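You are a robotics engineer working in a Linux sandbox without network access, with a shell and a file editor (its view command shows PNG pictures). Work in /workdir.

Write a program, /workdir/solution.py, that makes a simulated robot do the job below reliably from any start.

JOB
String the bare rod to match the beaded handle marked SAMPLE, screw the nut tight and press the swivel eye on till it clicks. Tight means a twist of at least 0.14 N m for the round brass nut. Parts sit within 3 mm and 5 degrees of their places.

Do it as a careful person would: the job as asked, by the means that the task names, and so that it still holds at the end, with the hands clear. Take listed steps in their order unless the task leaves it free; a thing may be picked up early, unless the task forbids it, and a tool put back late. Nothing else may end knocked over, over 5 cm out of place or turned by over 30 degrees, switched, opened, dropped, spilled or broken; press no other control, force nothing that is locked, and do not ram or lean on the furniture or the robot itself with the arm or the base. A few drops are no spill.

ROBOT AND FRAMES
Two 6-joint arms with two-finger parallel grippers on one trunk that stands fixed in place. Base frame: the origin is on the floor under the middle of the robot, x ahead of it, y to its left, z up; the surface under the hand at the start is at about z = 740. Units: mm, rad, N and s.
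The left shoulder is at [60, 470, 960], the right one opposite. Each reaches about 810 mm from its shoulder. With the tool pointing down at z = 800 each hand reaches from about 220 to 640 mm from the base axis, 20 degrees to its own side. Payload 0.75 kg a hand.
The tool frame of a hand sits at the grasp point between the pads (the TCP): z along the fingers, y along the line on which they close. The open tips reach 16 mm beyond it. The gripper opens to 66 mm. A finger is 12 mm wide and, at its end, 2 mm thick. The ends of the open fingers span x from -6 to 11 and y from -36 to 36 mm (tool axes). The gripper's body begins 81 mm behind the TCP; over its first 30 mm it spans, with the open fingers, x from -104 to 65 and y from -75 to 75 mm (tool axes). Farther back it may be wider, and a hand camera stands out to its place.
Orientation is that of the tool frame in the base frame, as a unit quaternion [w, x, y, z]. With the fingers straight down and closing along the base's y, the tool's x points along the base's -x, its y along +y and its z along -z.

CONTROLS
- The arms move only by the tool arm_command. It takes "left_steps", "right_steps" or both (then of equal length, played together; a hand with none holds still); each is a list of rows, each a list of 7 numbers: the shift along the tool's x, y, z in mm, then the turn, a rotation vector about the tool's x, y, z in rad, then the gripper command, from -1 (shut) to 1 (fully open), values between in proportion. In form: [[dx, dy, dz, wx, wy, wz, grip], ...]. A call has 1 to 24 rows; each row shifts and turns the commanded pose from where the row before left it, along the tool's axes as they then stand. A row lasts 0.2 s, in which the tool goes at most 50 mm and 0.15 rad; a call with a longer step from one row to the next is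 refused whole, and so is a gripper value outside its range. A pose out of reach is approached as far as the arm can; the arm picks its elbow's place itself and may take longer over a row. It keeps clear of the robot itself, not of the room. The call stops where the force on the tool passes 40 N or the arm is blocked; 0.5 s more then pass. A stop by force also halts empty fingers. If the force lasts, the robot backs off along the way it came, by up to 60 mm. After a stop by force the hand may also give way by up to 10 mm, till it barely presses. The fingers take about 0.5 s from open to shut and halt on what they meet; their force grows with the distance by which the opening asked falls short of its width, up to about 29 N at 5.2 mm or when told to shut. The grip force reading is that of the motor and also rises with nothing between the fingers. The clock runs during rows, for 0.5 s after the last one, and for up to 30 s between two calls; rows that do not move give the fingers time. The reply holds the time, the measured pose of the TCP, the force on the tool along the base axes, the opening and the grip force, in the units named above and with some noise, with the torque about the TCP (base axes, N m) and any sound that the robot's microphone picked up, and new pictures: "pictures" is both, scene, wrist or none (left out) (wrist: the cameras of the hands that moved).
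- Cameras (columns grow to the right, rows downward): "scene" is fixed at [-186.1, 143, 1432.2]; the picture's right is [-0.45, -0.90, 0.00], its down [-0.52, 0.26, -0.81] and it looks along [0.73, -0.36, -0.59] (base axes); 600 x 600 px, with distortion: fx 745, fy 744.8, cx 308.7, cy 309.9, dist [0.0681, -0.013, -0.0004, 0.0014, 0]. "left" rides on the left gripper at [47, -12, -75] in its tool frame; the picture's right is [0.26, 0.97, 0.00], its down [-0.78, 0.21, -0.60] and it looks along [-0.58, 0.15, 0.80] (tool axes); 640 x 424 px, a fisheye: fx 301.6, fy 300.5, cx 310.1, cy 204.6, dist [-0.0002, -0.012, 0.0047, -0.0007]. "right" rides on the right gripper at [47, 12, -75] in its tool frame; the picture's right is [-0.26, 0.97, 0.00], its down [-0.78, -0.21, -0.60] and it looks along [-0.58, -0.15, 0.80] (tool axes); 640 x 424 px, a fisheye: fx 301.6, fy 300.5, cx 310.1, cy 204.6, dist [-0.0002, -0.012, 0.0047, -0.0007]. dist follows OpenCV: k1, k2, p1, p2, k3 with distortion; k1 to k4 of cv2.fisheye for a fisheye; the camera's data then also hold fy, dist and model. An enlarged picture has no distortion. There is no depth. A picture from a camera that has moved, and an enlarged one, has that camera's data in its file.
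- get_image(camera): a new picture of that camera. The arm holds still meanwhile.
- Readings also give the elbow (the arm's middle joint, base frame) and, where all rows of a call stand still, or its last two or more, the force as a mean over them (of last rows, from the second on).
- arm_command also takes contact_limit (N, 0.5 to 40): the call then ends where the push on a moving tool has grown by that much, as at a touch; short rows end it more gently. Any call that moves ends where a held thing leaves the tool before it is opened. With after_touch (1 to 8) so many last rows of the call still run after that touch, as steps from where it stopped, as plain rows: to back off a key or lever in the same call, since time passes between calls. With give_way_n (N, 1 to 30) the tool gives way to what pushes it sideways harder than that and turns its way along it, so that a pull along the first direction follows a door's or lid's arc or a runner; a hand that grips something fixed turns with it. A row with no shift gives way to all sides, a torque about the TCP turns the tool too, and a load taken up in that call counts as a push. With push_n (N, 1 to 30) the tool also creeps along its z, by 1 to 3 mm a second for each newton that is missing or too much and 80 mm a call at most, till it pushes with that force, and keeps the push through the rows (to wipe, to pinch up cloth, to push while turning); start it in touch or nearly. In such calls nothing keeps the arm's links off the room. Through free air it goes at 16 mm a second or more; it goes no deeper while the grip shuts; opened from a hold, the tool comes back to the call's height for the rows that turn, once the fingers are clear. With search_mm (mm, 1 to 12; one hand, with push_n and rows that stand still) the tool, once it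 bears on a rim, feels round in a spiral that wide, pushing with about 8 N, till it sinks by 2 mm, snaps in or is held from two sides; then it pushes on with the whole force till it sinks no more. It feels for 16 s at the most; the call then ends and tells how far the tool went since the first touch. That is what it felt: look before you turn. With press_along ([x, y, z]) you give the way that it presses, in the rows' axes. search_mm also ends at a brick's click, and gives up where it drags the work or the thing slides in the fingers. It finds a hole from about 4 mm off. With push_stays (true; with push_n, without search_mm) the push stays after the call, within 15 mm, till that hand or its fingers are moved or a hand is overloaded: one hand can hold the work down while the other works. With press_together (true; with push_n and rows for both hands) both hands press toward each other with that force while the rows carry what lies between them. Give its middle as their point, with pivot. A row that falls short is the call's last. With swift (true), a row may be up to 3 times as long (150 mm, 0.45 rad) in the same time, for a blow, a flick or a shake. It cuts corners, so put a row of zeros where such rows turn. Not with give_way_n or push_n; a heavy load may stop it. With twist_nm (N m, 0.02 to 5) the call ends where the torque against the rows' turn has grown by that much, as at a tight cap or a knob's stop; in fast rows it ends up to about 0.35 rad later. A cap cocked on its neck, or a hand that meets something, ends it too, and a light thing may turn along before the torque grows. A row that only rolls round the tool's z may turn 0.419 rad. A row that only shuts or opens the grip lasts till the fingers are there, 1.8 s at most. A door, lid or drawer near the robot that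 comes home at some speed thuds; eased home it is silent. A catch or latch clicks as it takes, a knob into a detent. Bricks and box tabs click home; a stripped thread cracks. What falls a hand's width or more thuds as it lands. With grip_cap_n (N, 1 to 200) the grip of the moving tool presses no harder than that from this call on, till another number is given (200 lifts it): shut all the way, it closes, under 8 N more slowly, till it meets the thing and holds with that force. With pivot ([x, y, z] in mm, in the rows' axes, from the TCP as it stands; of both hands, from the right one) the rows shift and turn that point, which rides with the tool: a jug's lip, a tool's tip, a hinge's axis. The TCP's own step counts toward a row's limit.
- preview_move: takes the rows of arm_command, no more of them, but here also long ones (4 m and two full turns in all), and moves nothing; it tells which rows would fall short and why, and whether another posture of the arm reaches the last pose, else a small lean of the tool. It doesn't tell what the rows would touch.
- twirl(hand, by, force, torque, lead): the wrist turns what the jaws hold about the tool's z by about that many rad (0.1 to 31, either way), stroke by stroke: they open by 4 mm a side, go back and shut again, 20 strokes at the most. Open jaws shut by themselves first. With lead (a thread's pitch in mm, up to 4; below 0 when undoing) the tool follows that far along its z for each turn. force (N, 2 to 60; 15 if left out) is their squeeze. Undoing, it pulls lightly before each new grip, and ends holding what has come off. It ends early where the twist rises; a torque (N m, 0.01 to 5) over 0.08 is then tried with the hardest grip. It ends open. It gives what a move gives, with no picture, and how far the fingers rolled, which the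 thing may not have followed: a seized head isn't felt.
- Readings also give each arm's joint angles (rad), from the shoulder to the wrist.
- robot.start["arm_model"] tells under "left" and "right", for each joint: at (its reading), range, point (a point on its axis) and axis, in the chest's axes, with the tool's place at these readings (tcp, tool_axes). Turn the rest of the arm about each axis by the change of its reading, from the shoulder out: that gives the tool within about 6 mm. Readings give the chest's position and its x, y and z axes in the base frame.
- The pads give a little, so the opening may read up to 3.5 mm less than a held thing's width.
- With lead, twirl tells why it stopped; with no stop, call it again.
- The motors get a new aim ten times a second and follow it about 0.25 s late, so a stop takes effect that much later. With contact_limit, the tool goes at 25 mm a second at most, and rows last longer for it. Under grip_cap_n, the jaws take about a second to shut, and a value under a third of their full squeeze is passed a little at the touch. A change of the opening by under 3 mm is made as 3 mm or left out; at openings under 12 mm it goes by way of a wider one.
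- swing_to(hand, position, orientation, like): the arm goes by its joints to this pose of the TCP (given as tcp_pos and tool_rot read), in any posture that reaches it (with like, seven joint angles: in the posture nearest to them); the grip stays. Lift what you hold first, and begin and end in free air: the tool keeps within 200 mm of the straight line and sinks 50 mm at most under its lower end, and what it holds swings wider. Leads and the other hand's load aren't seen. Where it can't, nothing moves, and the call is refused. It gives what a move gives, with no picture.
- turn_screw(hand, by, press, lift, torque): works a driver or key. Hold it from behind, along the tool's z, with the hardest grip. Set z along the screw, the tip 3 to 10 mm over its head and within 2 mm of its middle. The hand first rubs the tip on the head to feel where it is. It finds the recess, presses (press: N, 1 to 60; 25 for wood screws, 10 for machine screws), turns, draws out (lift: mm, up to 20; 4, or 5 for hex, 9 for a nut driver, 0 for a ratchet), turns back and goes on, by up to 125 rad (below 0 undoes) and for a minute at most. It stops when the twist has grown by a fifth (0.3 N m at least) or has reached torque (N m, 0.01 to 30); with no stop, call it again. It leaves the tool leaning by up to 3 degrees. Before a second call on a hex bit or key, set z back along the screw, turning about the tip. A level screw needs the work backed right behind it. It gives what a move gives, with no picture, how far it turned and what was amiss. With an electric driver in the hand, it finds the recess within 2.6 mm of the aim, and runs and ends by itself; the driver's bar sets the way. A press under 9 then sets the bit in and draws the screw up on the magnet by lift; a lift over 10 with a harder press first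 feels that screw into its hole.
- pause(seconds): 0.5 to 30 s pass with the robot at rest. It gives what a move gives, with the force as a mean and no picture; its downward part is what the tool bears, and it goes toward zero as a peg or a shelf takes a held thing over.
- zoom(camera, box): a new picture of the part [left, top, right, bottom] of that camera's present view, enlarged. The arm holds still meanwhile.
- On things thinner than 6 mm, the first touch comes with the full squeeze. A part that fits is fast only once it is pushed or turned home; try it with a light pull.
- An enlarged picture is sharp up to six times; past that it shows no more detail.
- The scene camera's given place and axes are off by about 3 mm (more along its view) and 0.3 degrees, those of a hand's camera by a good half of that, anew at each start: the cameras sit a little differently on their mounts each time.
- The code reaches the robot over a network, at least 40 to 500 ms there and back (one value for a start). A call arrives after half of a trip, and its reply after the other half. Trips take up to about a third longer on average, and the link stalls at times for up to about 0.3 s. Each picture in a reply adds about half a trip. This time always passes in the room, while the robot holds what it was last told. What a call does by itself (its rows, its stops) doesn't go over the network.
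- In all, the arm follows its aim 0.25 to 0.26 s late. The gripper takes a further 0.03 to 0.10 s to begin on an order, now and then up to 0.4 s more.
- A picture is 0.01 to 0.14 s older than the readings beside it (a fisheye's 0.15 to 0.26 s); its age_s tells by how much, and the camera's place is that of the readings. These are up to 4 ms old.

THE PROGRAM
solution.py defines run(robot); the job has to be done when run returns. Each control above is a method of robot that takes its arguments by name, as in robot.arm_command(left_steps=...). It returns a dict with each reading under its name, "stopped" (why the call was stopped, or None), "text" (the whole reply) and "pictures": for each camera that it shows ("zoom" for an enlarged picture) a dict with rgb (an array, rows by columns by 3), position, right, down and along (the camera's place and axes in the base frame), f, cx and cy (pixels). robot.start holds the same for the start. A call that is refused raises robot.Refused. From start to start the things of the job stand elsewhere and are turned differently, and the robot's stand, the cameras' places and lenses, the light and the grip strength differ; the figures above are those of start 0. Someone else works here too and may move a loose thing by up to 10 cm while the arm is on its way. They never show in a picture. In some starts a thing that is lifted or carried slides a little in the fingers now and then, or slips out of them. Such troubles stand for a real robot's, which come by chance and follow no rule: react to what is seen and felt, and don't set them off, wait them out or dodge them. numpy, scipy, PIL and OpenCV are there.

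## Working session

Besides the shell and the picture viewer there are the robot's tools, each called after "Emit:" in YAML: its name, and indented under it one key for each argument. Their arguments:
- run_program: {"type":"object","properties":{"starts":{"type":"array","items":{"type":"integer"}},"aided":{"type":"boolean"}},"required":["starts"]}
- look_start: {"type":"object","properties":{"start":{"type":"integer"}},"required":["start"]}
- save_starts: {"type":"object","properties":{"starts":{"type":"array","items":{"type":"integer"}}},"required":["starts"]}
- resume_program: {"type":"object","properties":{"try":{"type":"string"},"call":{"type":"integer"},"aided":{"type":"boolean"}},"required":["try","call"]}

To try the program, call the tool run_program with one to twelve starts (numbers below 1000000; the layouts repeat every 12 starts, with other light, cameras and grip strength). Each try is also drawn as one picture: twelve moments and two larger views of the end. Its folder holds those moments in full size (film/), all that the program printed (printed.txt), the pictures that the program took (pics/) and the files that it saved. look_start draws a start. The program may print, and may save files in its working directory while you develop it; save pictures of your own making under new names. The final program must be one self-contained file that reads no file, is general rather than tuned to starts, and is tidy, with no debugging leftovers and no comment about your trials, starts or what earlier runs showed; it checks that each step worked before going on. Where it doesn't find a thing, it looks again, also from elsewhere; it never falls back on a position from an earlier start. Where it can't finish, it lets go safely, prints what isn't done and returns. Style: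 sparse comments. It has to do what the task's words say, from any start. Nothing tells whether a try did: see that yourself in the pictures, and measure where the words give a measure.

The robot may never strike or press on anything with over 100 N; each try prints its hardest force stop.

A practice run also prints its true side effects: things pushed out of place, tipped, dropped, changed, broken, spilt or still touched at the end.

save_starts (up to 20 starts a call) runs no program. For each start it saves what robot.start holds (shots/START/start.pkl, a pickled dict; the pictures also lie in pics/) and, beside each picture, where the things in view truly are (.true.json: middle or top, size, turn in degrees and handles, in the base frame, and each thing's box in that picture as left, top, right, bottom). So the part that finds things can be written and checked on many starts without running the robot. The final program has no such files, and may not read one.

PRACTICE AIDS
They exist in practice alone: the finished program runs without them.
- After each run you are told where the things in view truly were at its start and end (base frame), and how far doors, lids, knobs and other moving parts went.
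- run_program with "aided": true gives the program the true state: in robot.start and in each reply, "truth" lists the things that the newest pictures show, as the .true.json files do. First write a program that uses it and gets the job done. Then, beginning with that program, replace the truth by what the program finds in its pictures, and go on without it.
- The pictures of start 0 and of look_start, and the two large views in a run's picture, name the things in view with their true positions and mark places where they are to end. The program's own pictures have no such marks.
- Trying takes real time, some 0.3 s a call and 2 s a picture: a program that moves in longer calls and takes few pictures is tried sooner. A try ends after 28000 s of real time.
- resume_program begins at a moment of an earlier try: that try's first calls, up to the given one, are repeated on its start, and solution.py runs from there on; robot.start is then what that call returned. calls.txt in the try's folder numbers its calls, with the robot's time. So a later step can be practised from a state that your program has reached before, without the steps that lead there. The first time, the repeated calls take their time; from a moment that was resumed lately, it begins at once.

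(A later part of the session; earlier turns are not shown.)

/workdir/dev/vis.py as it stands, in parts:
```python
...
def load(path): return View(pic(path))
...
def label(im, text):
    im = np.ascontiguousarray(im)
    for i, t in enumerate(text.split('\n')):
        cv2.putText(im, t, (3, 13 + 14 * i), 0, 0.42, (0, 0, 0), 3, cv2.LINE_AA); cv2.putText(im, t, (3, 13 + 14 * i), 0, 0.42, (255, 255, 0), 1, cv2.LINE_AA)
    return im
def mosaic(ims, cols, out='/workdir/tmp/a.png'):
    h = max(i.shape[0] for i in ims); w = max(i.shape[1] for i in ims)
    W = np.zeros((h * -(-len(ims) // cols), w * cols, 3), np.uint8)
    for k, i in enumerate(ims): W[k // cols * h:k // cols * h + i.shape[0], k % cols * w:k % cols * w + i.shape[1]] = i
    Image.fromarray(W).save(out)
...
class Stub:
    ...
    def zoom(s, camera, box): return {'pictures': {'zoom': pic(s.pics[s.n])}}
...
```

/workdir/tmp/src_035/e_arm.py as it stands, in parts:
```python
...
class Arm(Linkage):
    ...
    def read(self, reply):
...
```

Emit:
run_program:
  starts: [72,85,86,87,88,89,90,91,92,93,94,95]

```text
start 72: the program ran to its end; ended at 1202 s after 584 calls; force stops 0; side effects: none; picture: runs/035_start72/film.png
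truly, at the start (base frame, mm): brass end cup middle [644.0, -267.0, 746.0], turned -97.0 degrees; brown bead middle [392.0, -328.0, 749.0], turned 155.0 degrees; cream spacer middle [551.0, -338.0, 744.0], turned 40.0 degrees; black bead middle [630.0, -212.0, 749.0], turned 133.0 degrees; teal spacer middle [294.0, -385.0, 744.0], turned -106.0 degrees; long red bead middle [591.0, -464.0, 763.0], turned -78.0 degrees; teal spacer middle [259.0, -187.0, 744.0], turned -104.0 degrees; black bead middle [536.0, -635.0, 749.0], turned -150.0 degrees; cream spacer middle [516.0, -129.0, 752.0], turned -31.0 degrees; brown bead middle [444.0, -400.0, 757.0], turned -37.0 degrees; brass end cup middle [455.0, -525.0, 754.0], turned 90.0 degrees; round brass nut middle [574.0, -259.0, 744.0], turned -22.0 degrees; swivel eye middle [573.0, 78.0, 746.0], turned 134.0 degrees; letter e type block middle [445.0, 143.0, 764.0], turned -90.0 degrees; letter m type block middle [445.0, 195.0, 764.0], turned -90.0 degrees; bare handle rod middle [465.0, -270.0, 860.0], turned -90.0 degrees
truly, at the end (base frame, mm): brass end cup middle [465.0, -270.0, 801.0], turned -146.0 degrees; brown bead middle [465.0, -270.0, 816.0], turned -178.0 degrees; cream spacer middle [465.0, -270.0, 919.0], turned 114.0 degrees; black bead middle [464.0, -270.0, 906.0], turned 60.0 degrees; teal spacer middle [465.0, -270.0, 855.0], turned -58.0 degrees; long red bead middle [465.0, -270.0, 874.0], turned -52.0 degrees; teal spacer middle [465.0, -270.0, 893.0], turned -133.0 degrees; black bead middle [465.0, -270.0, 842.0], turned -86.0 degrees; cream spacer middle [465.0, -270.0, 829.0], turned -24.0 degrees; brown bead middle [465.0, -270.0, 932.0], turned -31.0 degrees; brass end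 cup middle [465.0, -270.0, 947.0], turned 119.0 degrees; round brass nut middle [465.0, -270.0, 957.0], turned -151.0 degrees; swivel eye middle [465.0, -270.0, 983.0], turned -176.0 degrees; blue clamp frame middle [415.0, 450.0, 756.0], turned -90.0 degrees; frame rest middle [415.0, 450.0, 747.0], turned -90.0 degrees; type board middle [505.0, 705.0, 744.0], turned -90.0 degrees

start 85: the program ran to its end; ended at 1095 s after 616 calls; force stops 1, the hardest at 40 N; side effects: none; picture: runs/035_start85/film.png
truly, at the start (base frame, mm): brass end cup middle [283.0, 138.0, 746.0], turned 96.0 degrees; brown bead middle [533.0, -166.0, 749.0], turned 23.0 degrees; cream spacer middle [303.0, 80.0, 744.0], turned -96.0 degrees; black bead middle [559.0, -70.0, 749.0], turned -55.0 degrees; teal spacer middle [439.0, -155.0, 744.0], turned -41.0 degrees; long red bead middle [584.0, 72.0, 763.0], turned 175.0 degrees; teal spacer middle [517.0, 134.0, 752.0], turned 145.0 degrees; black bead middle [370.0, -233.0, 757.0], turned 0.0 degrees; cream spacer middle [357.0, 81.0, 744.0], turned -58.0 degrees; brown bead middle [365.0, -100.0, 749.0], turned -101.0 degrees; brass end cup middle [395.0, -352.0, 754.0], turned 91.0 degrees; round brass nut middle [498.0, -418.0, 744.0], turned -89.0 degrees; swivel eye middle [408.0, -12.0, 746.0], turned 95.0 degrees; bare handle rod middle [465.0, -70.0, 860.0], turned -90.0 degrees; pink spacer middle [454.0, -291.0, 752.0], turned 91.0 degrees; finished sample handle middle [650.0, -155.0, 875.0], turned -90.0 degrees
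truly, at the end (base frame, mm): brass end cup middle [465.0, -70.0, 801.0], turned 43.0 degrees; brown bead middle [465.0, -71.0, 932.0], turned -158.0 degrees; cream spacer middle [465.0, -70.0, 829.0], turned -119.0 degrees; black bead middle [465.0, -71.0, 906.0], turned -30.0 degrees; teal spacer middle [465.0, -71.0, 855.0], turned -107.0 degrees; long red bead middle [465.0, -71.0, 874.0], turned 36.0 degrees; teal spacer middle [465.0, -71.0, 893.0], turned 66.0 degrees; black bead middle [465.0, -71.0, 842.0], turned 74.0 degrees; cream spacer middle [465.0, -71.0, 919.0], turned -79.0 degrees; brown bead middle [465.0, -70.0, 816.0], turned -155.0 degrees; brass end cup middle [465.0, -71.0, 947.0], turned 9.0 degrees; round brass nut middle [465.0, -70.0, 957.0], turned -28.0 degrees; swivel eye middle [465.0, -70.0, 983.0], turned 159.0 degrees; blue clamp frame middle [415.0, 650.0, 756.0], turned -90.0 degrees; frame rest middle [415.0, 650.0, 747.0], turned -90.0 degrees; letter a type block middle [445.0, 447.0, 764.0], turned -90.0 degrees

start 86: the program ran to its end; ended at 27566 s after 9023 calls; force stops 0; side effects: none; picture: runs/035_start86/film.png
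truly, at the start (base frame, mm): brass end cup middle [343.0, 77.0, 746.0], turned 125.0 degrees; brown bead middle [280.0, -179.0, 749.0], turned -138.0 degrees; cream spacer middle [599.0, -13.0, 752.0], turned 162.0 degrees; black bead middle [342.0, -168.0, 749.0], turned -20.0 degrees; teal spacer middle [553.0, -36.0, 750.0], turned 98.0 degrees; long red bead middle [477.0, -74.0, 755.0], turned -153.0 degrees; teal spacer middle [649.0, -118.0, 744.0], turned 97.0 degrees; black bead middle [730.0, -302.0, 749.0], turned 12.0 degrees; cream spacer middle [391.0, -213.0, 744.0], turned 14.0 degrees; brown bead middle [402.0, 155.0, 749.0], turned 11.0 degrees; brass end cup middle [456.0, -440.0, 754.0], turned 89.0 degrees; round brass nut middle [600.0, -165.0, 744.0], turned -104.0 degrees; swivel eye middle [466.0, -219.0, 749.0], turned 165.0 degrees; bare handle rod middle [465.0, -170.0, 860.0], turned -90.0 degrees; yellow bead middle [486.0, 7.0, 757.0], turned 83.0 degrees; letter e type block middle [445.0, 243.0, 764.0], turned -90.0 degrees
truly, at the end (base frame, mm): brass end cup middle [465.0, -170.0, 801.0], turned 97.0 degrees; brown bead middle [465.0, -170.0, 816.0], turned 137.0 degrees; cream spacer middle [465.0, -170.0, 918.0], turned -134.0 degrees; black bead middle [465.0, -170.0, 842.0], turned -44.0 degrees; teal spacer middle [465.0, -170.0, 855.0], turned -77.0 degrees; long red bead middle [465.0, -170.0, 873.0], turned -176.0 degrees; teal spacer middle [465.0, -170.0, 892.0], turned 51.0 degrees; black bead middle [465.0, -170.0, 905.0], turned 47.0 degrees; cream spacer middle [465.0, -170.0, 829.0], turned -54.0 degrees; brown bead middle [465.0, -170.0, 931.0], turned 33.0 degrees; brass end cup middle [304.0, -54.0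, 746.0], turned -151.0 degrees; round brass nut middle [600.0, -165.0, 744.0], turned -104.0 degrees; swivel eye middle [466.0, -219.0, 749.0], turned 165.0 degrees; blue clamp frame middle [415.0, 550.0, 756.0], turned -90.0 degrees; frame rest middle [415.0, 550.0, 747.0], turned -90.0 degrees; type holder middle [553.0, 550.0, 758.0], turned -90.0 degrees
Not done: string the rod, tighten the nut, press the eye on (no good hold of the brass cup was found).

start 87: the program ran to its end; ended at 1149 s after 528 calls; force stops 0; side effects: none; picture: runs/035_start87/film.png
truly, at the start (base frame, mm): brass end cup middle [309.0, 0.0, 750.0], turned -15.0 degrees; brown bead middle [543.0, -200.0, 749.0], turned -6.0 degrees; cream spacer middle [451.0, -50.0, 752.0], turned 100.0 degrees; black bead middle [592.0, -85.0, 749.0], turned 4.0 degrees; teal spacer middle [354.0, -477.0, 744.0], turned -9.0 degrees; long red bead middle [530.0, -429.0, 763.0], turned 63.0 degrees; teal spacer middle [391.0, -202.0, 744.0], turned -70.0 degrees; black bead middle [344.0, -265.0, 749.0], turned -117.0 degrees; cream spacer middle [680.0, -407.0, 744.0], turned 48.0 degrees; brown bead middle [675.0, -150.0, 749.0], turned 76.0 degrees; brass end cup middle [455.0, -425.0, 754.0], turned 90.0 degrees; round brass nut middle [489.0, -506.0, 744.0], turned 12.0 degrees; swivel eye middle [345.0, 163.0, 746.0], turned -15.0 degrees; bare handle rod middle [465.0, -170.0, 860.0], turned -90.0 degrees; bead board middle [405.0, 8.0, 744.0], turned -80.0 degrees; yellow bead middle [356.0, -61.0, 757.0], turned 100.0 degrees
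truly, at the end (base frame, mm): brass end cup middle [465.0, -170.0, 801.0], turned -86.0 degrees; brown bead middle [465.0, -170.0, 816.0], turned -3.0 degrees; cream spacer middle [465.0, -170.0, 829.0], turned 82.0 degrees; black bead middle [465.0, -170.0, 906.0], turned 84.0 degrees; teal spacer middle [465.0, -170.0, 855.0], turned 91.0 degrees; long red bead middle [465.0, -170.0, 874.0], turned 62.0 degrees; teal spacer middle [465.0, -170.0, 893.0], turned -136.0 degrees; black bead middle [465.0, -170.0, 842.0], turned -166.0 degrees; cream spacer middle [465.0, -170.0, 919.0], turned 59.0 degrees; brown bead middle [465.0, -170.0, 932.0], turned 139.0 degrees; brass end cup middle [465.0, -169.0, 947.0], turned 118.0 degrees; round brass nut middle [465.0, -170.0, 957.0], turned 25.0 degrees; swivel eye middle [465.0, -170.0, 983.0], turned -173.0 degrees; blue clamp frame middle [415.0, 550.0, 756.0], turned -90.0 degrees; frame rest middle [415.0, 550.0, 747.0], turned -90.0 degrees; type holder middle [552.0, 550.0, 758.0], turned -90.0 degrees

start 88: the program ran to its end; ended at 1151 s after 666 calls; force stops 0; side effects: none; picture: runs/035_start88/film.png
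truly, at the start (base frame, mm): brass end cup middle [572.0, 72.0, 754.0], turned 160.0 degrees; brown bead middle [548.0, -139.0, 749.0], turned 154.0 degrees; cream spacer middle [561.0, 233.0, 750.0], turned -105.0 degrees; black bead middle [414.0, -41.0, 752.0], turned -86.0 degrees; teal spacer middle [597.0, -57.0, 744.0], turned 138.0 degrees; long red bead middle [681.0, -279.0, 755.0], turned -70.0 degrees; teal spacer middle [420.0, 270.0, 744.0], turned 158.0 degrees; black bead middle [557.0, -395.0, 749.0], turned -108.0 degrees; cream spacer middle [498.0, 9.0, 744.0], turned 87.0 degrees; brown bead middle [636.0, 131.0, 749.0], turned -96.0 degrees; brass end cup middle [455.0, -325.0, 754.0], turned 90.0 degrees; round brass nut middle [298.0, -131.0, 744.0], turned 38.0 degrees; swivel eye middle [252.0, 68.0, 746.0], turned 103.0 degrees; letter e type block middle [445.0, 343.0, 764.0], turned -90.0 degrees; letter m type block middle [445.0, 395.0, 764.0], turned -90.0 degrees; bare handle rod middle [465.0, -70.0, 860.0], turned -90.0 degrees
truly, at the end (base frame, mm): brass end cup middle [465.0, -70.0, 801.0], turned 121.0 degrees; brown bead middle [465.0, -70.0, 816.0], turned 156.0 degrees; cream spacer middle [465.0, -70.0, 919.0], turned 3.0 degrees; black bead middle [465.0, -70.0, 906.0], turned 25.0 degrees; teal spacer middle [465.0, -70.0, 855.0], turned 113.0 degrees; long red bead middle [465.0, -70.0, 874.0], turned -38.0 degrees; teal spacer middle [465.0, -70.0, 893.0], turned 100.0 degrees; black bead middle [465.0, -70.0, 842.0], turned -122.0 degrees; cream spacer middle [465.0, -70.0, 829.0], turned 41.0 degrees; brown bead middle [465.0, -69.0, 932.0], turned 142.0 degrees; brass end cup middle [465.0, -69.0, 947.0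], turned 34.0 degrees; round brass nut middle [465.0, -70.0, 957.0], turned -83.0 degrees; swivel eye middle [465.0, -70.0, 983.0], turned 76.0 degrees; blue clamp frame middle [415.0, 650.0, 756.0], turned -90.0 degrees; frame rest middle [415.0, 650.0, 747.0], turned -90.0 degrees; letter a type block middle [445.0, 447.0, 764.0], turned -90.0 degrees

start 89: the program ran to its end; ended at 958 s after 482 calls; force stops 0; side effects: none; picture: runs/035_start89/film.png
truly, at the start (base frame, mm): brass end cup middle [550.0, -27.0, 754.0], turned -160.0 degrees; brown bead middle [572.0, -237.0, 749.0], turned 175.0 degrees; cream spacer middle [572.0, -333.0, 744.0], turned -179.0 degrees; black bead middle [682.0, -195.0, 749.0], turned 81.0 degrees; teal spacer middle [294.0, -385.0, 744.0], turned -86.0 degrees; long red bead middle [308.0, -491.0, 755.0], turned 32.0 degrees; teal spacer middle [458.0, -52.0, 752.0], turned -109.0 degrees; black bead middle [570.0, -601.0, 753.0], turned 32.0 degrees; cream spacer middle [663.0, -459.0, 744.0], turned -44.0 degrees; brown bead middle [349.0, -194.0, 749.0], turned -149.0 degrees; brass end cup middle [451.0, -570.0, 754.0], turned 94.0 degrees; round brass nut middle [403.0, -328.0, 744.0], turned -80.0 degrees; swivel eye middle [361.0, 23.0, 746.0], turned -96.0 degrees; letter e type block middle [445.0, 143.0, 764.0], turned -90.0 degrees; letter m type block middle [445.0, 195.0, 764.0], turned -90.0 degrees; letter d type block middle [505.0, 143.0, 764.0], turned -90.0 degrees
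truly, at the end (base frame, mm): brass end cup middle [464.0, -270.0, 801.0], turned -132.0 degrees; brown bead middle [465.0, -270.0, 932.0], turned 92.0 degrees; cream spacer middle [465.0, -270.0, 829.0], turned -144.0 degrees; black bead middle [464.0, -270.0, 906.0], turned 103.0 degrees; teal spacer middle [464.0, -270.0, 855.0], turned -26.0 degrees; long red bead middle [465.0, -270.0, 874.0], turned 2.0 degrees; teal spacer middle [465.0, -270.0, 893.0], turned -137.0 degrees; black bead middle [465.0, -270.0, 842.0], turned -180.0 degrees; cream spacer middle [465.0, -270.0, 919.0], turned -59.0 degrees; brown bead middle [465.0, -270.0, 816.0], turned -168.0 degrees; brass end cup middle [465.0, -270.0, 947.0], turned 127.0 degrees; round brass nut middle [465.0, -270.0, 957.0], turned -176.0 degrees; swivel eye middle [465.0, -270.0, 983.0], turned 67.0 degrees; blue clamp frame middle [415.0, 450.0, 756.0], turned -90.0 degrees; frame rest middle [415.0, 450.0, 747.0], turned -90.0 degrees; pink spacer middle [507.0, -506.0, 752.0], turned 94.0 degrees

start 90: the program ran to its end; ended at 931 s after 567 calls; force stops 0; side effects: none; picture: runs/035_start90/film.png
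truly, at the start (base frame, mm): brass end cup middle [577.0, 162.0, 754.0], turned -4.0 degrees; brown bead middle [517.0, -209.0, 757.0], turned 16.0 degrees; cream spacer middle [549.0, -139.0, 744.0], turned -34.0 degrees; black bead middle [284.0, 133.0, 749.0], turned -126.0 degrees; teal spacer middle [486.0, -374.0, 752.0], turned -96.0 degrees; long red bead middle [334.0, 42.0, 755.0], turned 11.0 degrees; teal spacer middle [499.0, 233.0, 750.0], turned -101.0 degrees; black bead middle [629.0, -290.0, 749.0], turned 110.0 degrees; cream spacer middle [589.0, -60.0, 744.0], turned 162.0 degrees; brown bead middle [482.0, -151.0, 749.0], turned 176.0 degrees; brass end cup middle [398.0, -343.0, 754.0], turned 85.0 degrees; round brass nut middle [393.0, -102.0, 744.0], turned 109.0 degrees; swivel eye middle [312.0, -18.0, 746.0], turned -152.0 degrees; yellow bead middle [460.0, 84.0, 757.0], turned 79.0 degrees; bare handle rod middle [465.0, -70.0, 860.0], turned -90.0 degrees; letter e type block middle [445.0, 343.0, 764.0], turned -90.0 degrees
truly, at the end (base frame, mm): brass end cup middle [465.0, -69.0, 801.0], turned 11.0 degrees; brown bead middle [465.0, -70.0, 932.0], turned 48.0 degrees; cream spacer middle [465.0, -70.0, 919.0], turned -54.0 degrees; black bead middle [465.0, -70.0, 906.0], turned -168.0 degrees; teal spacer middle [465.0, -70.0, 855.0], turned 153.0 degrees; long red bead middle [465.0, -70.0, 874.0], turned -6.0 degrees; teal spacer middle [465.0, -70.0, 893.0], turned 176.0 degrees; black bead middle [465.0, -69.0, 842.0], turned 136.0 degrees; cream spacer middle [465.0, -70.0, 829.0], turned 157.0 degrees; brown bead middle [465.0, -70.0, 816.0], turned 63.0 degrees; brass end cup middle [465.0, -70.0, 946.0],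 turned -126.0 degrees; round brass nut middle [465.0, -70.0, 957.0], turned 38.0 degrees; swivel eye middle [465.0, -70.0, 983.0], turned 102.0 degrees; blue clamp frame middle [415.0, 650.0, 756.0], turned -90.0 degrees; frame rest middle [415.0, 650.0, 747.0], turned -90.0 degrees; letter a type block middle [445.0, 447.0, 764.0], turned -90.0 degrees

start 91: the program ran to its end; ended at 918 s after 499 calls; force stops 0; side effects: none; picture: runs/035_start91/film.png
truly, at the start (base frame, mm): brass end cup middle [379.0, 47.0, 746.0], turned -176.0 degrees; brown bead middle [526.0, -205.0, 749.0], turned 107.0 degrees; cream spacer middle [614.0, -424.0, 744.0], turned 14.0 degrees; black bead middle [573.0, -173.0, 753.0], turned 59.0 degrees; teal spacer middle [424.0, -370.0, 744.0], turned 9.0 degrees; long red bead middle [550.0, -345.0, 755.0], turned 116.0 degrees; teal spacer middle [606.0, -244.0, 744.0], turned -177.0 degrees; black bead middle [544.0, -280.0, 749.0], turned 106.0 degrees; cream spacer middle [357.0, -276.0, 744.0], turned -104.0 degrees; brown bead middle [644.0, -113.0, 749.0], turned -6.0 degrees; brass end cup middle [409.0, -583.0, 754.0], turned 93.0 degrees; round brass nut middle [482.0, -366.0, 744.0], turned 152.0 degrees; swivel eye middle [548.0, 76.0, 746.0], turned 158.0 degrees; bare handle rod middle [465.0, -270.0, 860.0], turned -90.0 degrees; yellow bead middle [455.0, -135.0, 757.0], turned 90.0 degrees; finished sample handle middle [650.0, -355.0, 875.0], turned -90.0 degrees
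truly, at the end (base frame, mm): brass end cup middle [465.0, -270.0, 801.0], turned 178.0 degrees; brown bead middle [465.0, -270.0, 816.0], turned -35.0 degrees; cream spacer middle [465.0, -269.0, 919.0], turned 64.0 degrees; black bead middle [465.0, -269.0, 906.0], turned -126.0 degrees; teal spacer middle [465.0, -269.0, 855.0], turned 80.0 degrees; long red bead middle [465.0, -270.0, 874.0], turned 95.0 degrees; teal spacer middle [465.0, -269.0, 893.0], turned 125.0 degrees; black bead middle [465.0, -270.0, 842.0], turned 44.0 degrees; cream spacer middle [465.0, -270.0, 829.0], turned -100.0 degrees; brown bead middle [465.0, -269.0, 932.0], turned 46.0 degrees; brass end cup middle [465.0, -270.0, 947.0], turned 129.0 degrees; round brass nut middle [465.0, -270.0, 957.0], turned -99.0 degrees; swivel eye middle [465.0, -270.0, 983.0], turned 177.0 degrees; blue clamp frame middle [415.0, 450.0, 756.0], turned -90.0 degrees; pink spacer middle [466.0, -520.0, 752.0], turned 93.0 degrees; bead board middle [466.0, -520.0, 744.0], turned -87.0 degrees

start 92: the program ran to its end; ended at 1048 s after 569 calls; force stops 0; side effects: none; picture: runs/035_start92/film.png
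truly, at the start (base frame, mm): brass end cup middle [554.0, 157.0, 746.0], turned -76.0 degrees; brown bead middle [588.0, -386.0, 757.0], turned -138.0 degrees; cream spacer middle [552.0, 20.0, 752.0], turned 73.0 degrees; black bead middle [635.0, -200.0, 752.0], turned 99.0 degrees; teal spacer middle [645.0, -428.0, 744.0], turned -48.0 degrees; long red bead middle [316.0, -427.0, 755.0], turned 9.0 degrees; teal spacer middle [609.0, -56.0, 744.0], turned -91.0 degrees; black bead middle [364.0, -327.0, 749.0], turned -90.0 degrees; cream spacer middle [720.0, -323.0, 744.0], turned 131.0 degrees; brown bead middle [483.0, -54.0, 757.0], turned 125.0 degrees; brass end cup middle [455.0, -425.0, 754.0], turned 90.0 degrees; round brass nut middle [601.0, -282.0, 752.0], turned 107.0 degrees; swivel eye middle [475.0, -220.0, 750.0], turned -29.0 degrees; yellow bead middle [410.0, -68.0, 757.0], turned 75.0 degrees; letter e type block middle [445.0, 243.0, 764.0], turned -90.0 degrees; bead board middle [483.0, -25.0, 744.0], turned -105.0 degrees
truly, at the end (base frame, mm): brass end cup middle [465.0, -170.0, 801.0], turned -131.0 degrees; brown bead middle [465.0, -170.0, 816.0], turned -113.0 degrees; cream spacer middle [465.0, -170.0, 919.0], turned 21.0 degrees; black bead middle [465.0, -170.0, 906.0], turned 100.0 degrees; teal spacer middle [465.0, -170.0, 855.0], turned -21.0 degrees; long red bead middle [465.0, -170.0, 874.0], turned -50.0 degrees; teal spacer middle [465.0, -170.0, 893.0], turned -80.0 degrees; black bead middle [465.0, -170.0, 842.0], turned -175.0 degrees; cream spacer middle [465.0, -170.0, 829.0], turned 74.0 degrees; brown bead middle [465.0, -170.0, 932.0], turned 108.0 degrees; brass end cup middle [465.0, -170.0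, 947.0], turned 123.0 degrees; round brass nut middle [465.0, -170.0, 957.0], turned 132.0 degrees; swivel eye middle [465.0, -170.0, 983.0], turned -143.0 degrees; blue clamp frame middle [415.0, 550.0, 756.0], turned -90.0 degrees; frame rest middle [415.0, 550.0, 747.0], turned -90.0 degrees; type holder middle [553.0, 550.0, 758.0], turned -90.0 degrees

start 93: the program ran to its end; ended at 1306 s after 616 calls; force stops 0; side effects: none; picture: runs/035_start93/film.png
truly, at the start (base frame, mm): brass end cup middle [596.0, 126.0, 746.0], turned 145.0 degrees; brown bead middle [318.0, -259.0, 749.0], turned -100.0 degrees; cream spacer middle [510.0, -231.0, 749.0], turned -89.0 degrees; black bead middle [364.0, -233.0, 749.0], turned -98.0 degrees; teal spacer middle [573.0, -567.0, 744.0], turned -107.0 degrees; long red bead middle [540.0, -10.0, 763.0], turned -174.0 degrees; teal spacer middle [341.0, 81.0, 744.0], turned -129.0 degrees; black bead middle [616.0, -504.0, 753.0], turned -116.0 degrees; cream spacer middle [342.0, -172.0, 744.0], turned -20.0 degrees; brown bead middle [691.0, -173.0, 749.0], turned -82.0 degrees; brass end cup middle [461.0, -475.0, 754.0], turned 91.0 degrees; round brass nut middle [318.0, -420.0, 744.0], turned 136.0 degrees; swivel eye middle [601.0, -177.0, 746.0], turned -2.0 degrees; bare handle rod middle [465.0, -220.0, 860.0], turned -90.0 degrees; letter e type block middle [445.0, 193.0, 764.0], turned -90.0 degrees; letter m type block middle [445.0, 245.0, 764.0], turned -90.0 degrees
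truly, at the end (base frame, mm): brass end cup middle [465.0, -220.0, 801.0], turned 47.0 degrees; brown bead middle [465.0, -220.0, 816.0], turned -80.0 degrees; cream spacer middle [465.0, -220.0, 919.0], turned -78.0 degrees; black bead middle [465.0, -220.0, 842.0], turned -37.0 degrees; teal spacer middle [465.0, -220.0, 855.0], turned -64.0 degrees; long red bead middle [465.0, -220.0, 874.0], turned -147.0 degrees; teal spacer middle [465.0, -220.0, 893.0], turned 167.0 degrees; black bead middle [465.0, -220.0, 906.0], turned -21.0 degrees; cream spacer middle [465.0, -220.0, 829.0], turned 7.0 degrees; brown bead middle [465.0, -220.0, 932.0], turned -43.0 degrees; brass end cup middle [465.0, -219.0, 947.0], turned 121.0 degrees; round brass nut middle [465.0, -220.0, 957.0], turned -155.0 degrees; swivel eye middle [465.0, -220.0, 983.0], turned 39.0 degrees; blue clamp frame middle [415.0, 500.0, 756.0], turned -90.0 degrees; frame rest middle [415.0, 500.0, 747.0], turned -90.0 degrees; type holder middle [553.0, 500.0, 758.0], turned -90.0 degrees

start 94: the program ran to its end; ended at 1068 s after 565 calls; force stops 0; side effects: none; picture: runs/035_start94/film.png
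truly, at the start (base frame, mm): brass end cup middle [254.0, -28.0, 746.0], turned 43.0 degrees; brown bead middle [718.0, -404.0, 749.0], turned 34.0 degrees; cream spacer middle [358.0, -109.0, 744.0], turned -9.0 degrees; black bead middle [420.0, 174.0, 749.0], turned 163.0 degrees; teal spacer middle [400.0, -508.0, 744.0], turned 104.0 degrees; long red bead middle [547.0, -133.0, 755.0], turned 91.0 degrees; teal spacer middle [361.0, -191.0, 744.0], turned 179.0 degrees; black bead middle [595.0, -263.0, 749.0], turned 139.0 degrees; cream spacer middle [427.0, -243.0, 752.0], turned 26.0 degrees; brown bead middle [358.0, 94.0, 749.0], turned 152.0 degrees; brass end cup middle [349.0, -361.0, 754.0], turned 86.0 degrees; round brass nut middle [375.0, -36.0, 744.0], turned -125.0 degrees; swivel eye middle [650.0, -91.0, 746.0], turned 175.0 degrees; bare handle rod middle [465.0, -170.0, 860.0], turned -90.0 degrees; pink spacer middle [413.0, -305.0, 752.0], turned 86.0 degrees; bead board middle [413.0, -305.0, 744.0], turned -94.0 degrees
truly, at the end (base frame, mm): brass end cup middle [465.0, -170.0, 801.0], turned -88.0 degrees; brown bead middle [465.0, -170.0, 932.0], turned 98.0 degrees; cream spacer middle [465.0, -170.0, 919.0], turned 1.0 degrees; black bead middle [465.0, -170.0, 842.0], turned 107.0 degrees; teal spacer middle [465.0, -170.0, 855.0], turned -128.0 degrees; long red bead middle [465.0, -170.0, 874.0], turned 71.0 degrees; teal spacer middle [465.0, -170.0, 893.0], turned 145.0 degrees; black bead middle [465.0, -171.0, 906.0], turned -110.0 degrees; cream spacer middle [465.0, -170.0, 829.0], turned -97.0 degrees; brown bead middle [465.0, -170.0, 816.0], turned 155.0 degrees; brass end cup middle [465.0, -170.0, 947.0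], turned 7.0 degrees; round brass nut middle [465.0, -170.0, 957.0], turned -175.0 degrees; swivel eye middle [465.0, -170.0, 983.0], turned 179.0 degrees; blue clamp frame middle [415.0, 550.0, 756.0], turned -90.0 degrees; frame rest middle [415.0, 550.0, 747.0], turned -90.0 degrees; type holder middle [552.0, 550.0, 758.0], turned -90.0 degrees

start 95: the program ran to its end; ended at 867 s after 498 calls; force stops 0; side effects: none; picture: runs/035_start95/film.png
truly, at the start (base frame, mm): brass end cup middle [357.0, 85.0, 746.0], turned -94.0 degrees; brown bead middle [278.0, -401.0, 749.0], turned -117.0 degrees; cream spacer middle [541.0, -269.0, 744.0], turned -62.0 degrees; black bead middle [482.0, -322.0, 753.0], turned -70.0 degrees; teal spacer middle [598.0, -266.0, 744.0], turned 35.0 degrees; long red bead middle [502.0, -130.0, 763.0], turned 69.0 degrees; teal spacer middle [364.0, 20.0, 752.0], turned -152.0 degrees; black bead middle [553.0, -345.0, 749.0], turned 144.0 degrees; cream spacer middle [555.0, -625.0, 744.0], turned 142.0 degrees; brown bead middle [657.0, -172.0, 749.0], turned -156.0 degrees; brass end cup middle [475.0, -546.0, 754.0], turned 87.0 degrees; round brass nut middle [534.0, -217.0, 744.0], turned -60.0 degrees; swivel eye middle [653.0, -229.0, 746.0], turned 98.0 degrees; letter e type block middle [445.0, 143.0, 764.0], turned -90.0 degrees; letter m type block middle [445.0, 195.0, 764.0], turned -90.0 degrees; letter d type block middle [505.0, 143.0, 764.0], turned -90.0 degrees
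truly, at the end (base frame, mm): brass end cup middle [464.0, -270.0, 801.0], turned -114.0 degrees; brown bead middle [465.0, -270.0, 816.0], turned 1.0 degrees; cream spacer middle [464.0, -270.0, 919.0], turned -107.0 degrees; black bead middle [464.0, -270.0, 906.0], turned 56.0 degrees; teal spacer middle [465.0, -270.0, 855.0], turned -10.0 degrees; long red bead middle [465.0, -270.0, 874.0], turned 54.0 degrees; teal spacer middle [465.0, -270.0, 893.0], turned 169.0 degrees; black bead middle [465.0, -270.0, 842.0], turned 121.0 degrees; cream spacer middle [465.0, -270.0, 829.0], turned -178.0 degrees; brown bead middle [465.0, -269.0, 932.0], turned -76.0 degrees; brass end cup middle [465.0, -269.0, 947.0], turned 122.0 degrees; round brass nut middle [465.0, -270.0, 957.0], turned 123.0 degrees; swivel eye middle [465.0, -270.0, 983.0], turned 168.0 degrees; blue clamp frame middle [415.0, 450.0, 756.0], turned -90.0 degrees; frame rest middle [415.0, 450.0, 747.0], turned -90.0 degrees; type board middle [505.0, 705.0, 744.0], turned -90.0 degrees
```

```bash
cd /workdir
ls runs/035_start86/pics/*.png | wc -l; head -5 runs/035_start86/calls.txt; grep -v -E "s (zoom|arm_command|pause)$" runs/035_start85/calls.txt | head; grep -v -E "s (zoom|arm_command|pause)$" runs/035_start86/calls.txt | head; python3 - <<'E'
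import glob,json,os
import numpy as np
fs=sorted(glob.glob('runs/035_start86/pics/*.json'),key=lambda f:int(os.path.basename(f).split('_')[0]))
print(len(fs),fs[-1]); print(json.load(open(fs[50])))
E
```

```text
3893
1 0.9 s swing_to
2 2.0 s arm_command
3 2.8 s swing_to
4 4.2 s arm_command
5 7.7 s arm_command
1 0.9 s swing_to
3 3.2 s swing_to
479 893.1 s swing_to
487 907.2 s swing_to
494 916.1 s swing_to
550 1005.7 s swing_to
592 1061.1 s swing_to
1 0.9 s swing_to
3 2.8 s swing_to
252 452.0 s swing_to
355 603.2 s swing_to
3819 11437.5 s swing_to
3893 runs/035_start86/pics/9130_zoom.json
{'position': [454.9, -195.9, 1086.3], 'right': [-0.9917, -0.1227, -0.0386], 'down': [-0.1214, 0.7932, 0.5968], 'along': [-0.0425, 0.5966, -0.8015], 'f': 1001.7, 'cx': 348.7, 'cy': 624.6, 'age_s': 0.194}
```

View /workdir/runs/035_start86/film.png

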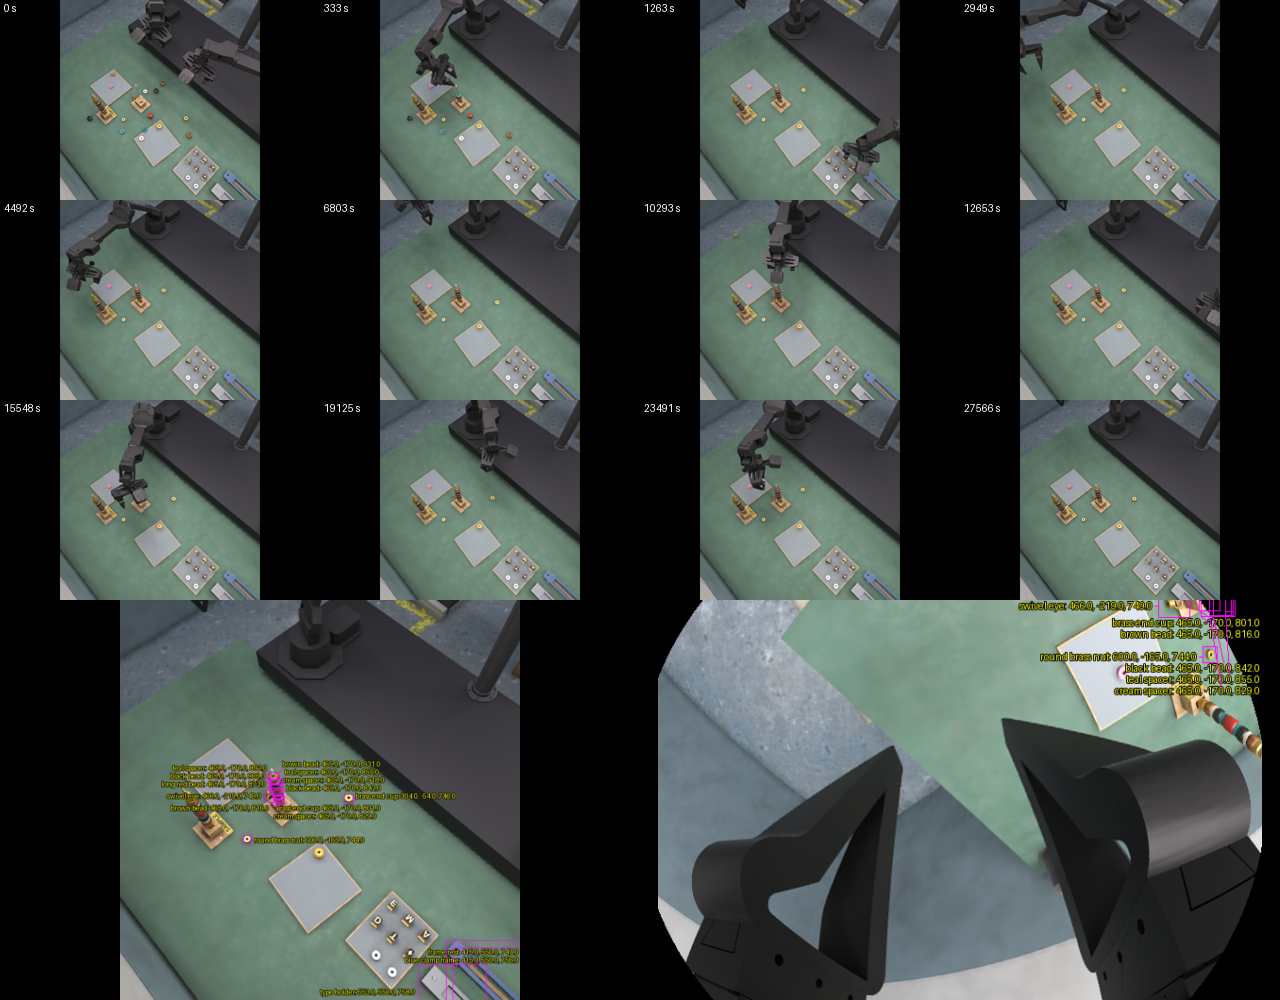

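```bash
cd /workdir && cat > tmp/t64.py <<'E'
exec(open('dev/vis.py').read())
d='runs/035_start86'
fs=sorted(glob.glob(d+'/pics/*zoom.png'),key=lambda f:int(os.path.basename(f).split('_')[0]))
num=lambda f:int(os.path.basename(f).split('_')[0])
lo,hi=int(sys.argv[1]),int(sys.argv[2]); zmax=float(sys.argv[3])
ims=[]
for f in fs:
    if lo<=num(f)<=hi:
        j=json.load(open(f[:-4]+'.json'))
        if j['position'][2]<zmax:
            ims.append(label(cv2.resize(np.asarray(Image.open(f).convert('RGB')),(200,200),interpolation=cv2.INTER_AREA),f"{num(f)} {np.round(j['position']).astype(int).tolist()}"))
print(len(ims)); mosaic(ims[:48],8)
E
python3 tmp/t64.py 500 640 1200; sed -n '380,470p' runs/035_start86/calls.txt | awk '{printf "%s:%s:%s ",$1,$2,substr($4,1,2)}'
```

```text
51
380:688.6:zo 381:689.6:zo 382:689.8:zo 383:689.9:zo 384:692.1:zo 385:692.3:zo 386:692.8:zo 387:698.8:zo 388:704.4:zo 389:707.1:zo 390:713.6:zo 391:713.8:zo 392:717.5:zo 393:721.1:zo 394:725.0:zo 395:725.1:zo 396:732.2:ar 397:732.3:zo 398:738.9:ar 399:739.0:zo 400:748.9:ar 401:748.9:zo 402:753.1:ar 403:753.1:zo 404:758.5:ar 405:758.6:zo 406:766.1:ar 407:766.1:zo 408:772.3:ar 409:772.4:zo 410:779.2:ar 411:779.3:zo 412:784.2:ar 413:784.2:zo 414:789.2:ar 415:789.2:zo 416:795.0:ar 417:799.2:ar 418:799.2:zo 419:805.1:ar 420:805.2:zo 421:812.5:ar 422:812.5:zo 423:818.9:ar 424:821.5:ar 425:821.5:zo 426:825.4:ar 427:825.4:zo 428:830.1:ar 429:830.2:zo 430:832.8:ar 431:832.8:zo 432:838.0:ar 433:842.8:ar 434:842.9:zo 435:845.5:ar 436:845.5:zo 437:853.7:ar 438:856.1:ar 439:856.1:zo 440:859.5:ar 441:859.5:zo 442:862.2:ar 443:865.8:ar 444:865.9:zo 445:879.9:ar 446:882.7:ar 447:882.8:zo 448:886.2:ar 449:891.4:ar 450:891.4:zo 451:896.8:ar 452:900.9:ar 453:901.0:zo 454:905.2:ar 455:908.8:ar 456:908.9:zo 457:912.2:ar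 458:912.2:zo 459:914.3:ar 460:914.4:zo 461:924.8:ar 462:924.8:zo 463:932.9:ar 464:933.0:zo 465:938.1:ar 466:938.1:zo 467:946.2:ar 468:946.3:zo 469:953.4:ar 470:953.5:zo 
```

View /workdir/tmp/a.png

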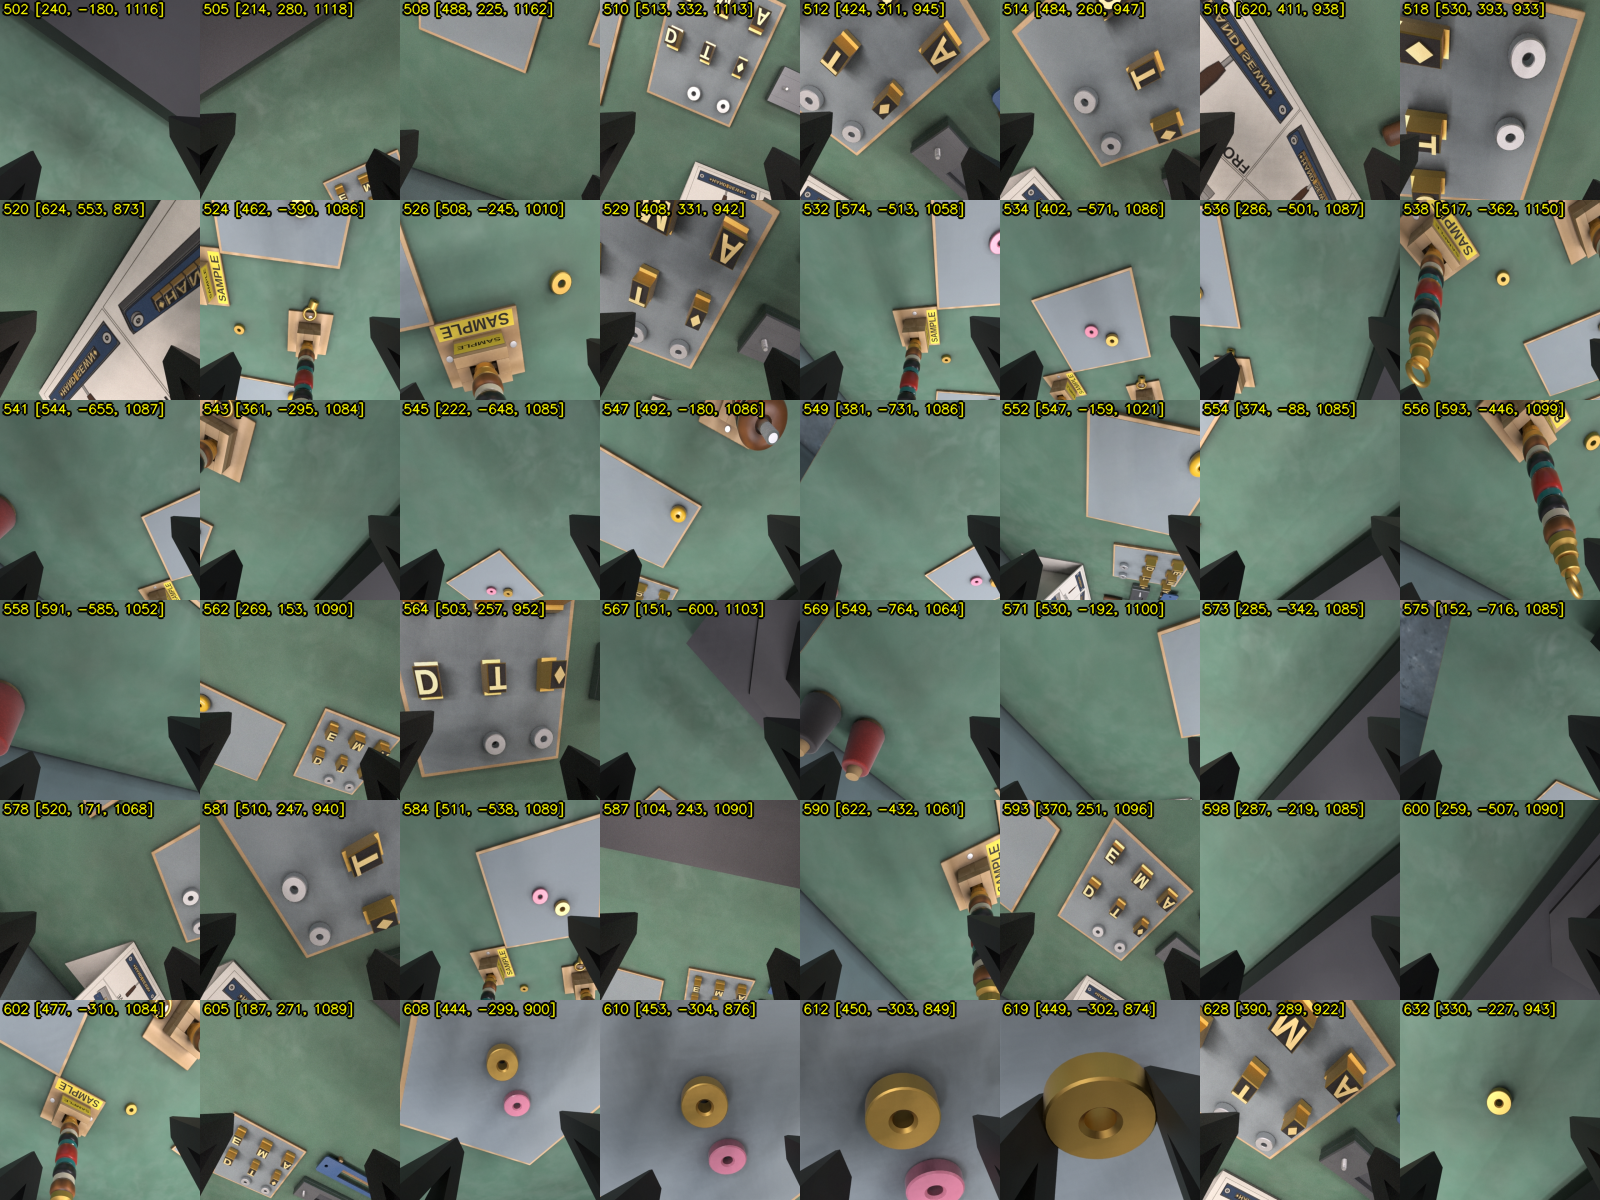

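```bash
cd /workdir && cat src/c_shapes.py | sed -n 1,140p; cat > tmp/t65.py <<'E'
exec(open('dev/vis.py').read())
d='runs/035_start86'
fs=sorted(glob.glob(d+'/pics/*zoom.png'),key=lambda f:int(os.path.basename(f).split('_')[0]))
num=lambda f:int(os.path.basename(f).split('_')[0])
ims=[]
for f in fs:
    j=json.load(open(f[:-4]+'.json'))
    if (num(f)<135 and j['position'][0]>0 and num(f)>50) or (440<num(f)<490 and j['position'][0]>0 and j['position'][2]<1000) or (600<num(f)<1200 and j['position'][2]<905 and j['position'][1]<150):
        ims.append(label(cv2.resize(np.asarray(Image.open(f).convert('RGB')),(200,200),interpolation=cv2.INTER_AREA),f"{num(f)} {np.round(j['position']).astype(int).tolist()}"))
print(len(ims)); mosaic(ims[:56],8)
E
python3 tmp/t65.py
```

```text
# ---------------------------------------------------------------- shapes and their outlines

def circle(radius, z, count=64):
    a = np.arange(count) * 2 * np.pi / count
    c, s = np.cos(a), np.sin(a)
    return np.column_stack([radius * c, radius * s, np.full(count, z)]), np.column_stack([-s, c, 0 * a])


class Turned:
    """A convex turned part; the profile (radius, z) runs from the lower mouth of its bore to the upper."""
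    free_turns = 2

    def __init__(self, profile, sharp=None, bore=3.4, sink=1.25):
        self.profile = np.array(profile, float)
        self.radius = self.profile[:, 0].max()
        self.foot, self.top = self.profile[0, 1], self.profile[-1, 1]
        self.height = self.top - self.foot
        self.extent = float(np.linalg.norm(self.profile, axis=1).max())
        self.bore, self.sink = bore, sink
        self.normals = unit(np.diff(self.profile, axis=0)[:, ::-1] * [1, -1])
        self.sharp = np.ones(len(profile), bool) if sharp is None else np.isin(np.arange(len(profile)), sharp)
        rings = [circle(r, z) for r, z in self.profile]
        self.rings, self.tangents = np.array([r[0] for r in rings]), rings[0][1]
        self.skin = self.rings[:, ::4].reshape(-1, 3)
        self.bodies = [self.skin]

    def outline(self, eye):
        """Visible edges from eye (part's frame): points, tangents and whether each is on the silhouette."""
        radial = eye[0] * self.tangents[:, 1] - eye[1] * self.tangents[:, 0]
        n, start = self.normals, self.profile[:-1]
        front = n[:, :1] * (radial - start[:, :1]) + n[:, 1:] * (eye[2] - start[:, 1:]) > 0
        below, above = np.vstack([front[:1], front]), np.vstack([front, front[-1:]])
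        rim = below != above
        crease = below & above & self.sharp[:, None]
        crease[[0, -1], ::2] = False
        i, j = np.nonzero(rim | crease)
        points, tangents, outer = [self.rings[i, j]], [self.tangents[j]], [rim[i, j]]
        away, bearing = np.hypot(eye[0], eye[1]) + 1e-9, np.arctan2(eye[1], eye[0])
        for k in np.nonzero(front.any(1) & ~front.all(1))[0]:
            a, b = self.profile[k], self.profile[k + 1]
            half = np.arccos(np.clip((a[0] + n[k, 1] / n[k, 0] * (a[1] - eye[2])) / away, -1, 1))
            count = int(norm(b - a) * away / norm(eye) + 0.5)
            rz = a + (np.arange(count)[:, None] + 0.5) / max(count, 1) * (b - a)
            for side in (-half, half) if count else ():
                lift = np.array([heading(bearing + side), UP])
                points.append(rz @ lift)
                tangents.append(np.tile(unit(b - a) @ lift, (count, 1)))
                outer.append(np.ones(count, bool))
        for end, sign in ((0, -1), (-1, 1)):
            mouth, z = self.profile[end]
            over = sign * (eye[2] - z)
            if self.bore and over > 0:
                p, t = circle(self.bore, z - sign * self.sink, 24)
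                through = p[:, :2] + (eye[:2] - p[:, :2]) * self.sink / (over + self.sink)
                seen = np.linalg.norm(through, axis=1) < mouth - 0.2
                points.append(p[seen])
                tangents.append(t[seen])
                outer.append(np.zeros(seen.sum(), bool))
        return np.vstack(points), np.vstack(tangents), np.concatenate(outer)


class Stepped(Turned):
    """A turned part that may hide some of its own edges."""

    def outline(self, eye):
        points, tangents, outer = super().outline(eye)
        walk = points[:, None] + unit(eye - points)[:, None] * np.arange(1, 24)[:, None]
        wall = np.interp(walk[..., Z], self.profile[:, 1], self.profile[:, 0], left=0, right=0)
        seen = (np.hypot(walk[..., X], walk[..., Y]) > wall - 0.2).all(1)
        return points[seen], tangents[seen], outer[seen]


class Eye:
    """The swivel eye: a socket about the origin, open toward -z, under a ring in the xz plane."""
    free_turns = 3

    def __init__(self, radius=8.05, height=13.1, ring=10.45, wire=2.48, centre=18.1, chamfer=0.85, mouth=4.3):
        h = height / 2
        self.socket = Turned([(mouth, -h), (radius - chamfer, -h), (radius, chamfer - h),
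                              (radius, h - chamfer), (radius - chamfer, h), (0, h)], sharp=range(5), bore=0)
        self.radius, self.ring, self.wire, self.centre = radius, ring, wire, centre
        self.foot, self.top = -h, centre + ring + wire
        self.height = self.top - self.foot
        self.extent = self.top
        hoop = np.array([circle(ring + wire * np.cos(a), wire * np.sin(a), 16)[0] for a in np.arange(6) * np.pi / 3])
        hoop = hoop[..., [0, 2, 1]] + centre * UP
        self.skin = np.vstack([self.socket.skin, *hoop])
        self.bodies = [self.socket.skin] + [hoop[:, [k - 1, k]].reshape(-1, 3) for k in range(16)]

    def outline(self, eye):
        points, tangents, outer = self.socket.outline(eye)
        core, along = (v[:, [0, 2, 1]] for v in circle(self.ring, 0, 48))
        core = core + self.centre * UP
        sight = unit(eye - points)
        offset = core[None] - points[:, None]
        ahead = np.maximum(np.einsum("ijk,ik->ij", offset, sight), 0)
        seen = ((offset ** 2).sum(-1) - ahead ** 2).min(1) > (self.wire + 0.1) ** 2
        aside = self.wire * unit(np.cross(along, eye - core))
        wire, along = np.vstack([core + aside, core - aside]), np.vstack([along, along])
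        sight = unit(eye - wire)
        walk = wire[:, None] + sight[:, None] * np.arange(0, 36, 1.5)[:, None]
        in_socket = (np.hypot(walk[..., 0], walk[..., 1]) < self.radius + 0.2) & (abs(walk[..., 2]) < 0.2 - self.foot)
        in_ring = np.hypot(np.hypot(walk[..., 0], walk[..., 2] - self.centre) - self.ring, walk[..., 1]) < self.wire - 0.1
        clear = ~(in_socket | in_ring).any(1)
        return (np.vstack([points[seen], wire[clear]]), np.vstack([tangents[seen], along[clear]]),
                np.concatenate([outer[seen], np.ones(clear.sum(), bool)]))


class Wires:
    """Straight edges that are always in sight."""
    free_turns = 3

    def __init__(self, segments, spacing=1.0):
        runs = [np.linspace(a, b, int(norm(np.subtract(b, a)) / spacing) + 3)[1:-1] for a, b in segments]
        self.points = np.vstack(runs)
        self.tangents = np.vstack([np.tile(unit(np.subtract(b, a)), (len(r), 1)) for r, (a, b) in zip(runs, segments)])

    def outline(self, eye):
        return self.points, self.tangents, np.ones(len(self.points), bool)


def finger_edges(opening):
    edges = np.array([[(8.8, 0, 16.0), (-0.7, -0.1, 15.4)], [(-0.6, -0.3, 15.3), (-9.0, 2.1, -9.0)],
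                      [(8.65, 1.8, 16.0), (13.1, 9.8, -4.0)]]) + [0, opening / 2, 0]
    return Wires(np.vstack([edges, edges * [1, -1, 1]]), 0.7)


def rectangle(x, y, z):
    corners = [(-x, -y, z), (x, -y, z), (x, y, z), (-x, y, z)]
    return list(zip(corners, corners[1:] + corners[:1]))


def mirrored(upper, **details):
    return Turned([(r, -z) for r, z in upper[::-1]] + upper, **details)


def barrel(half):
    return mirrored([(13.8, half - 5.15), (12.8, half - 2.42), (10.4, half - 0.92), (6.5, half), (4.6, half)],
                    sharp=(0, 9))

39
```

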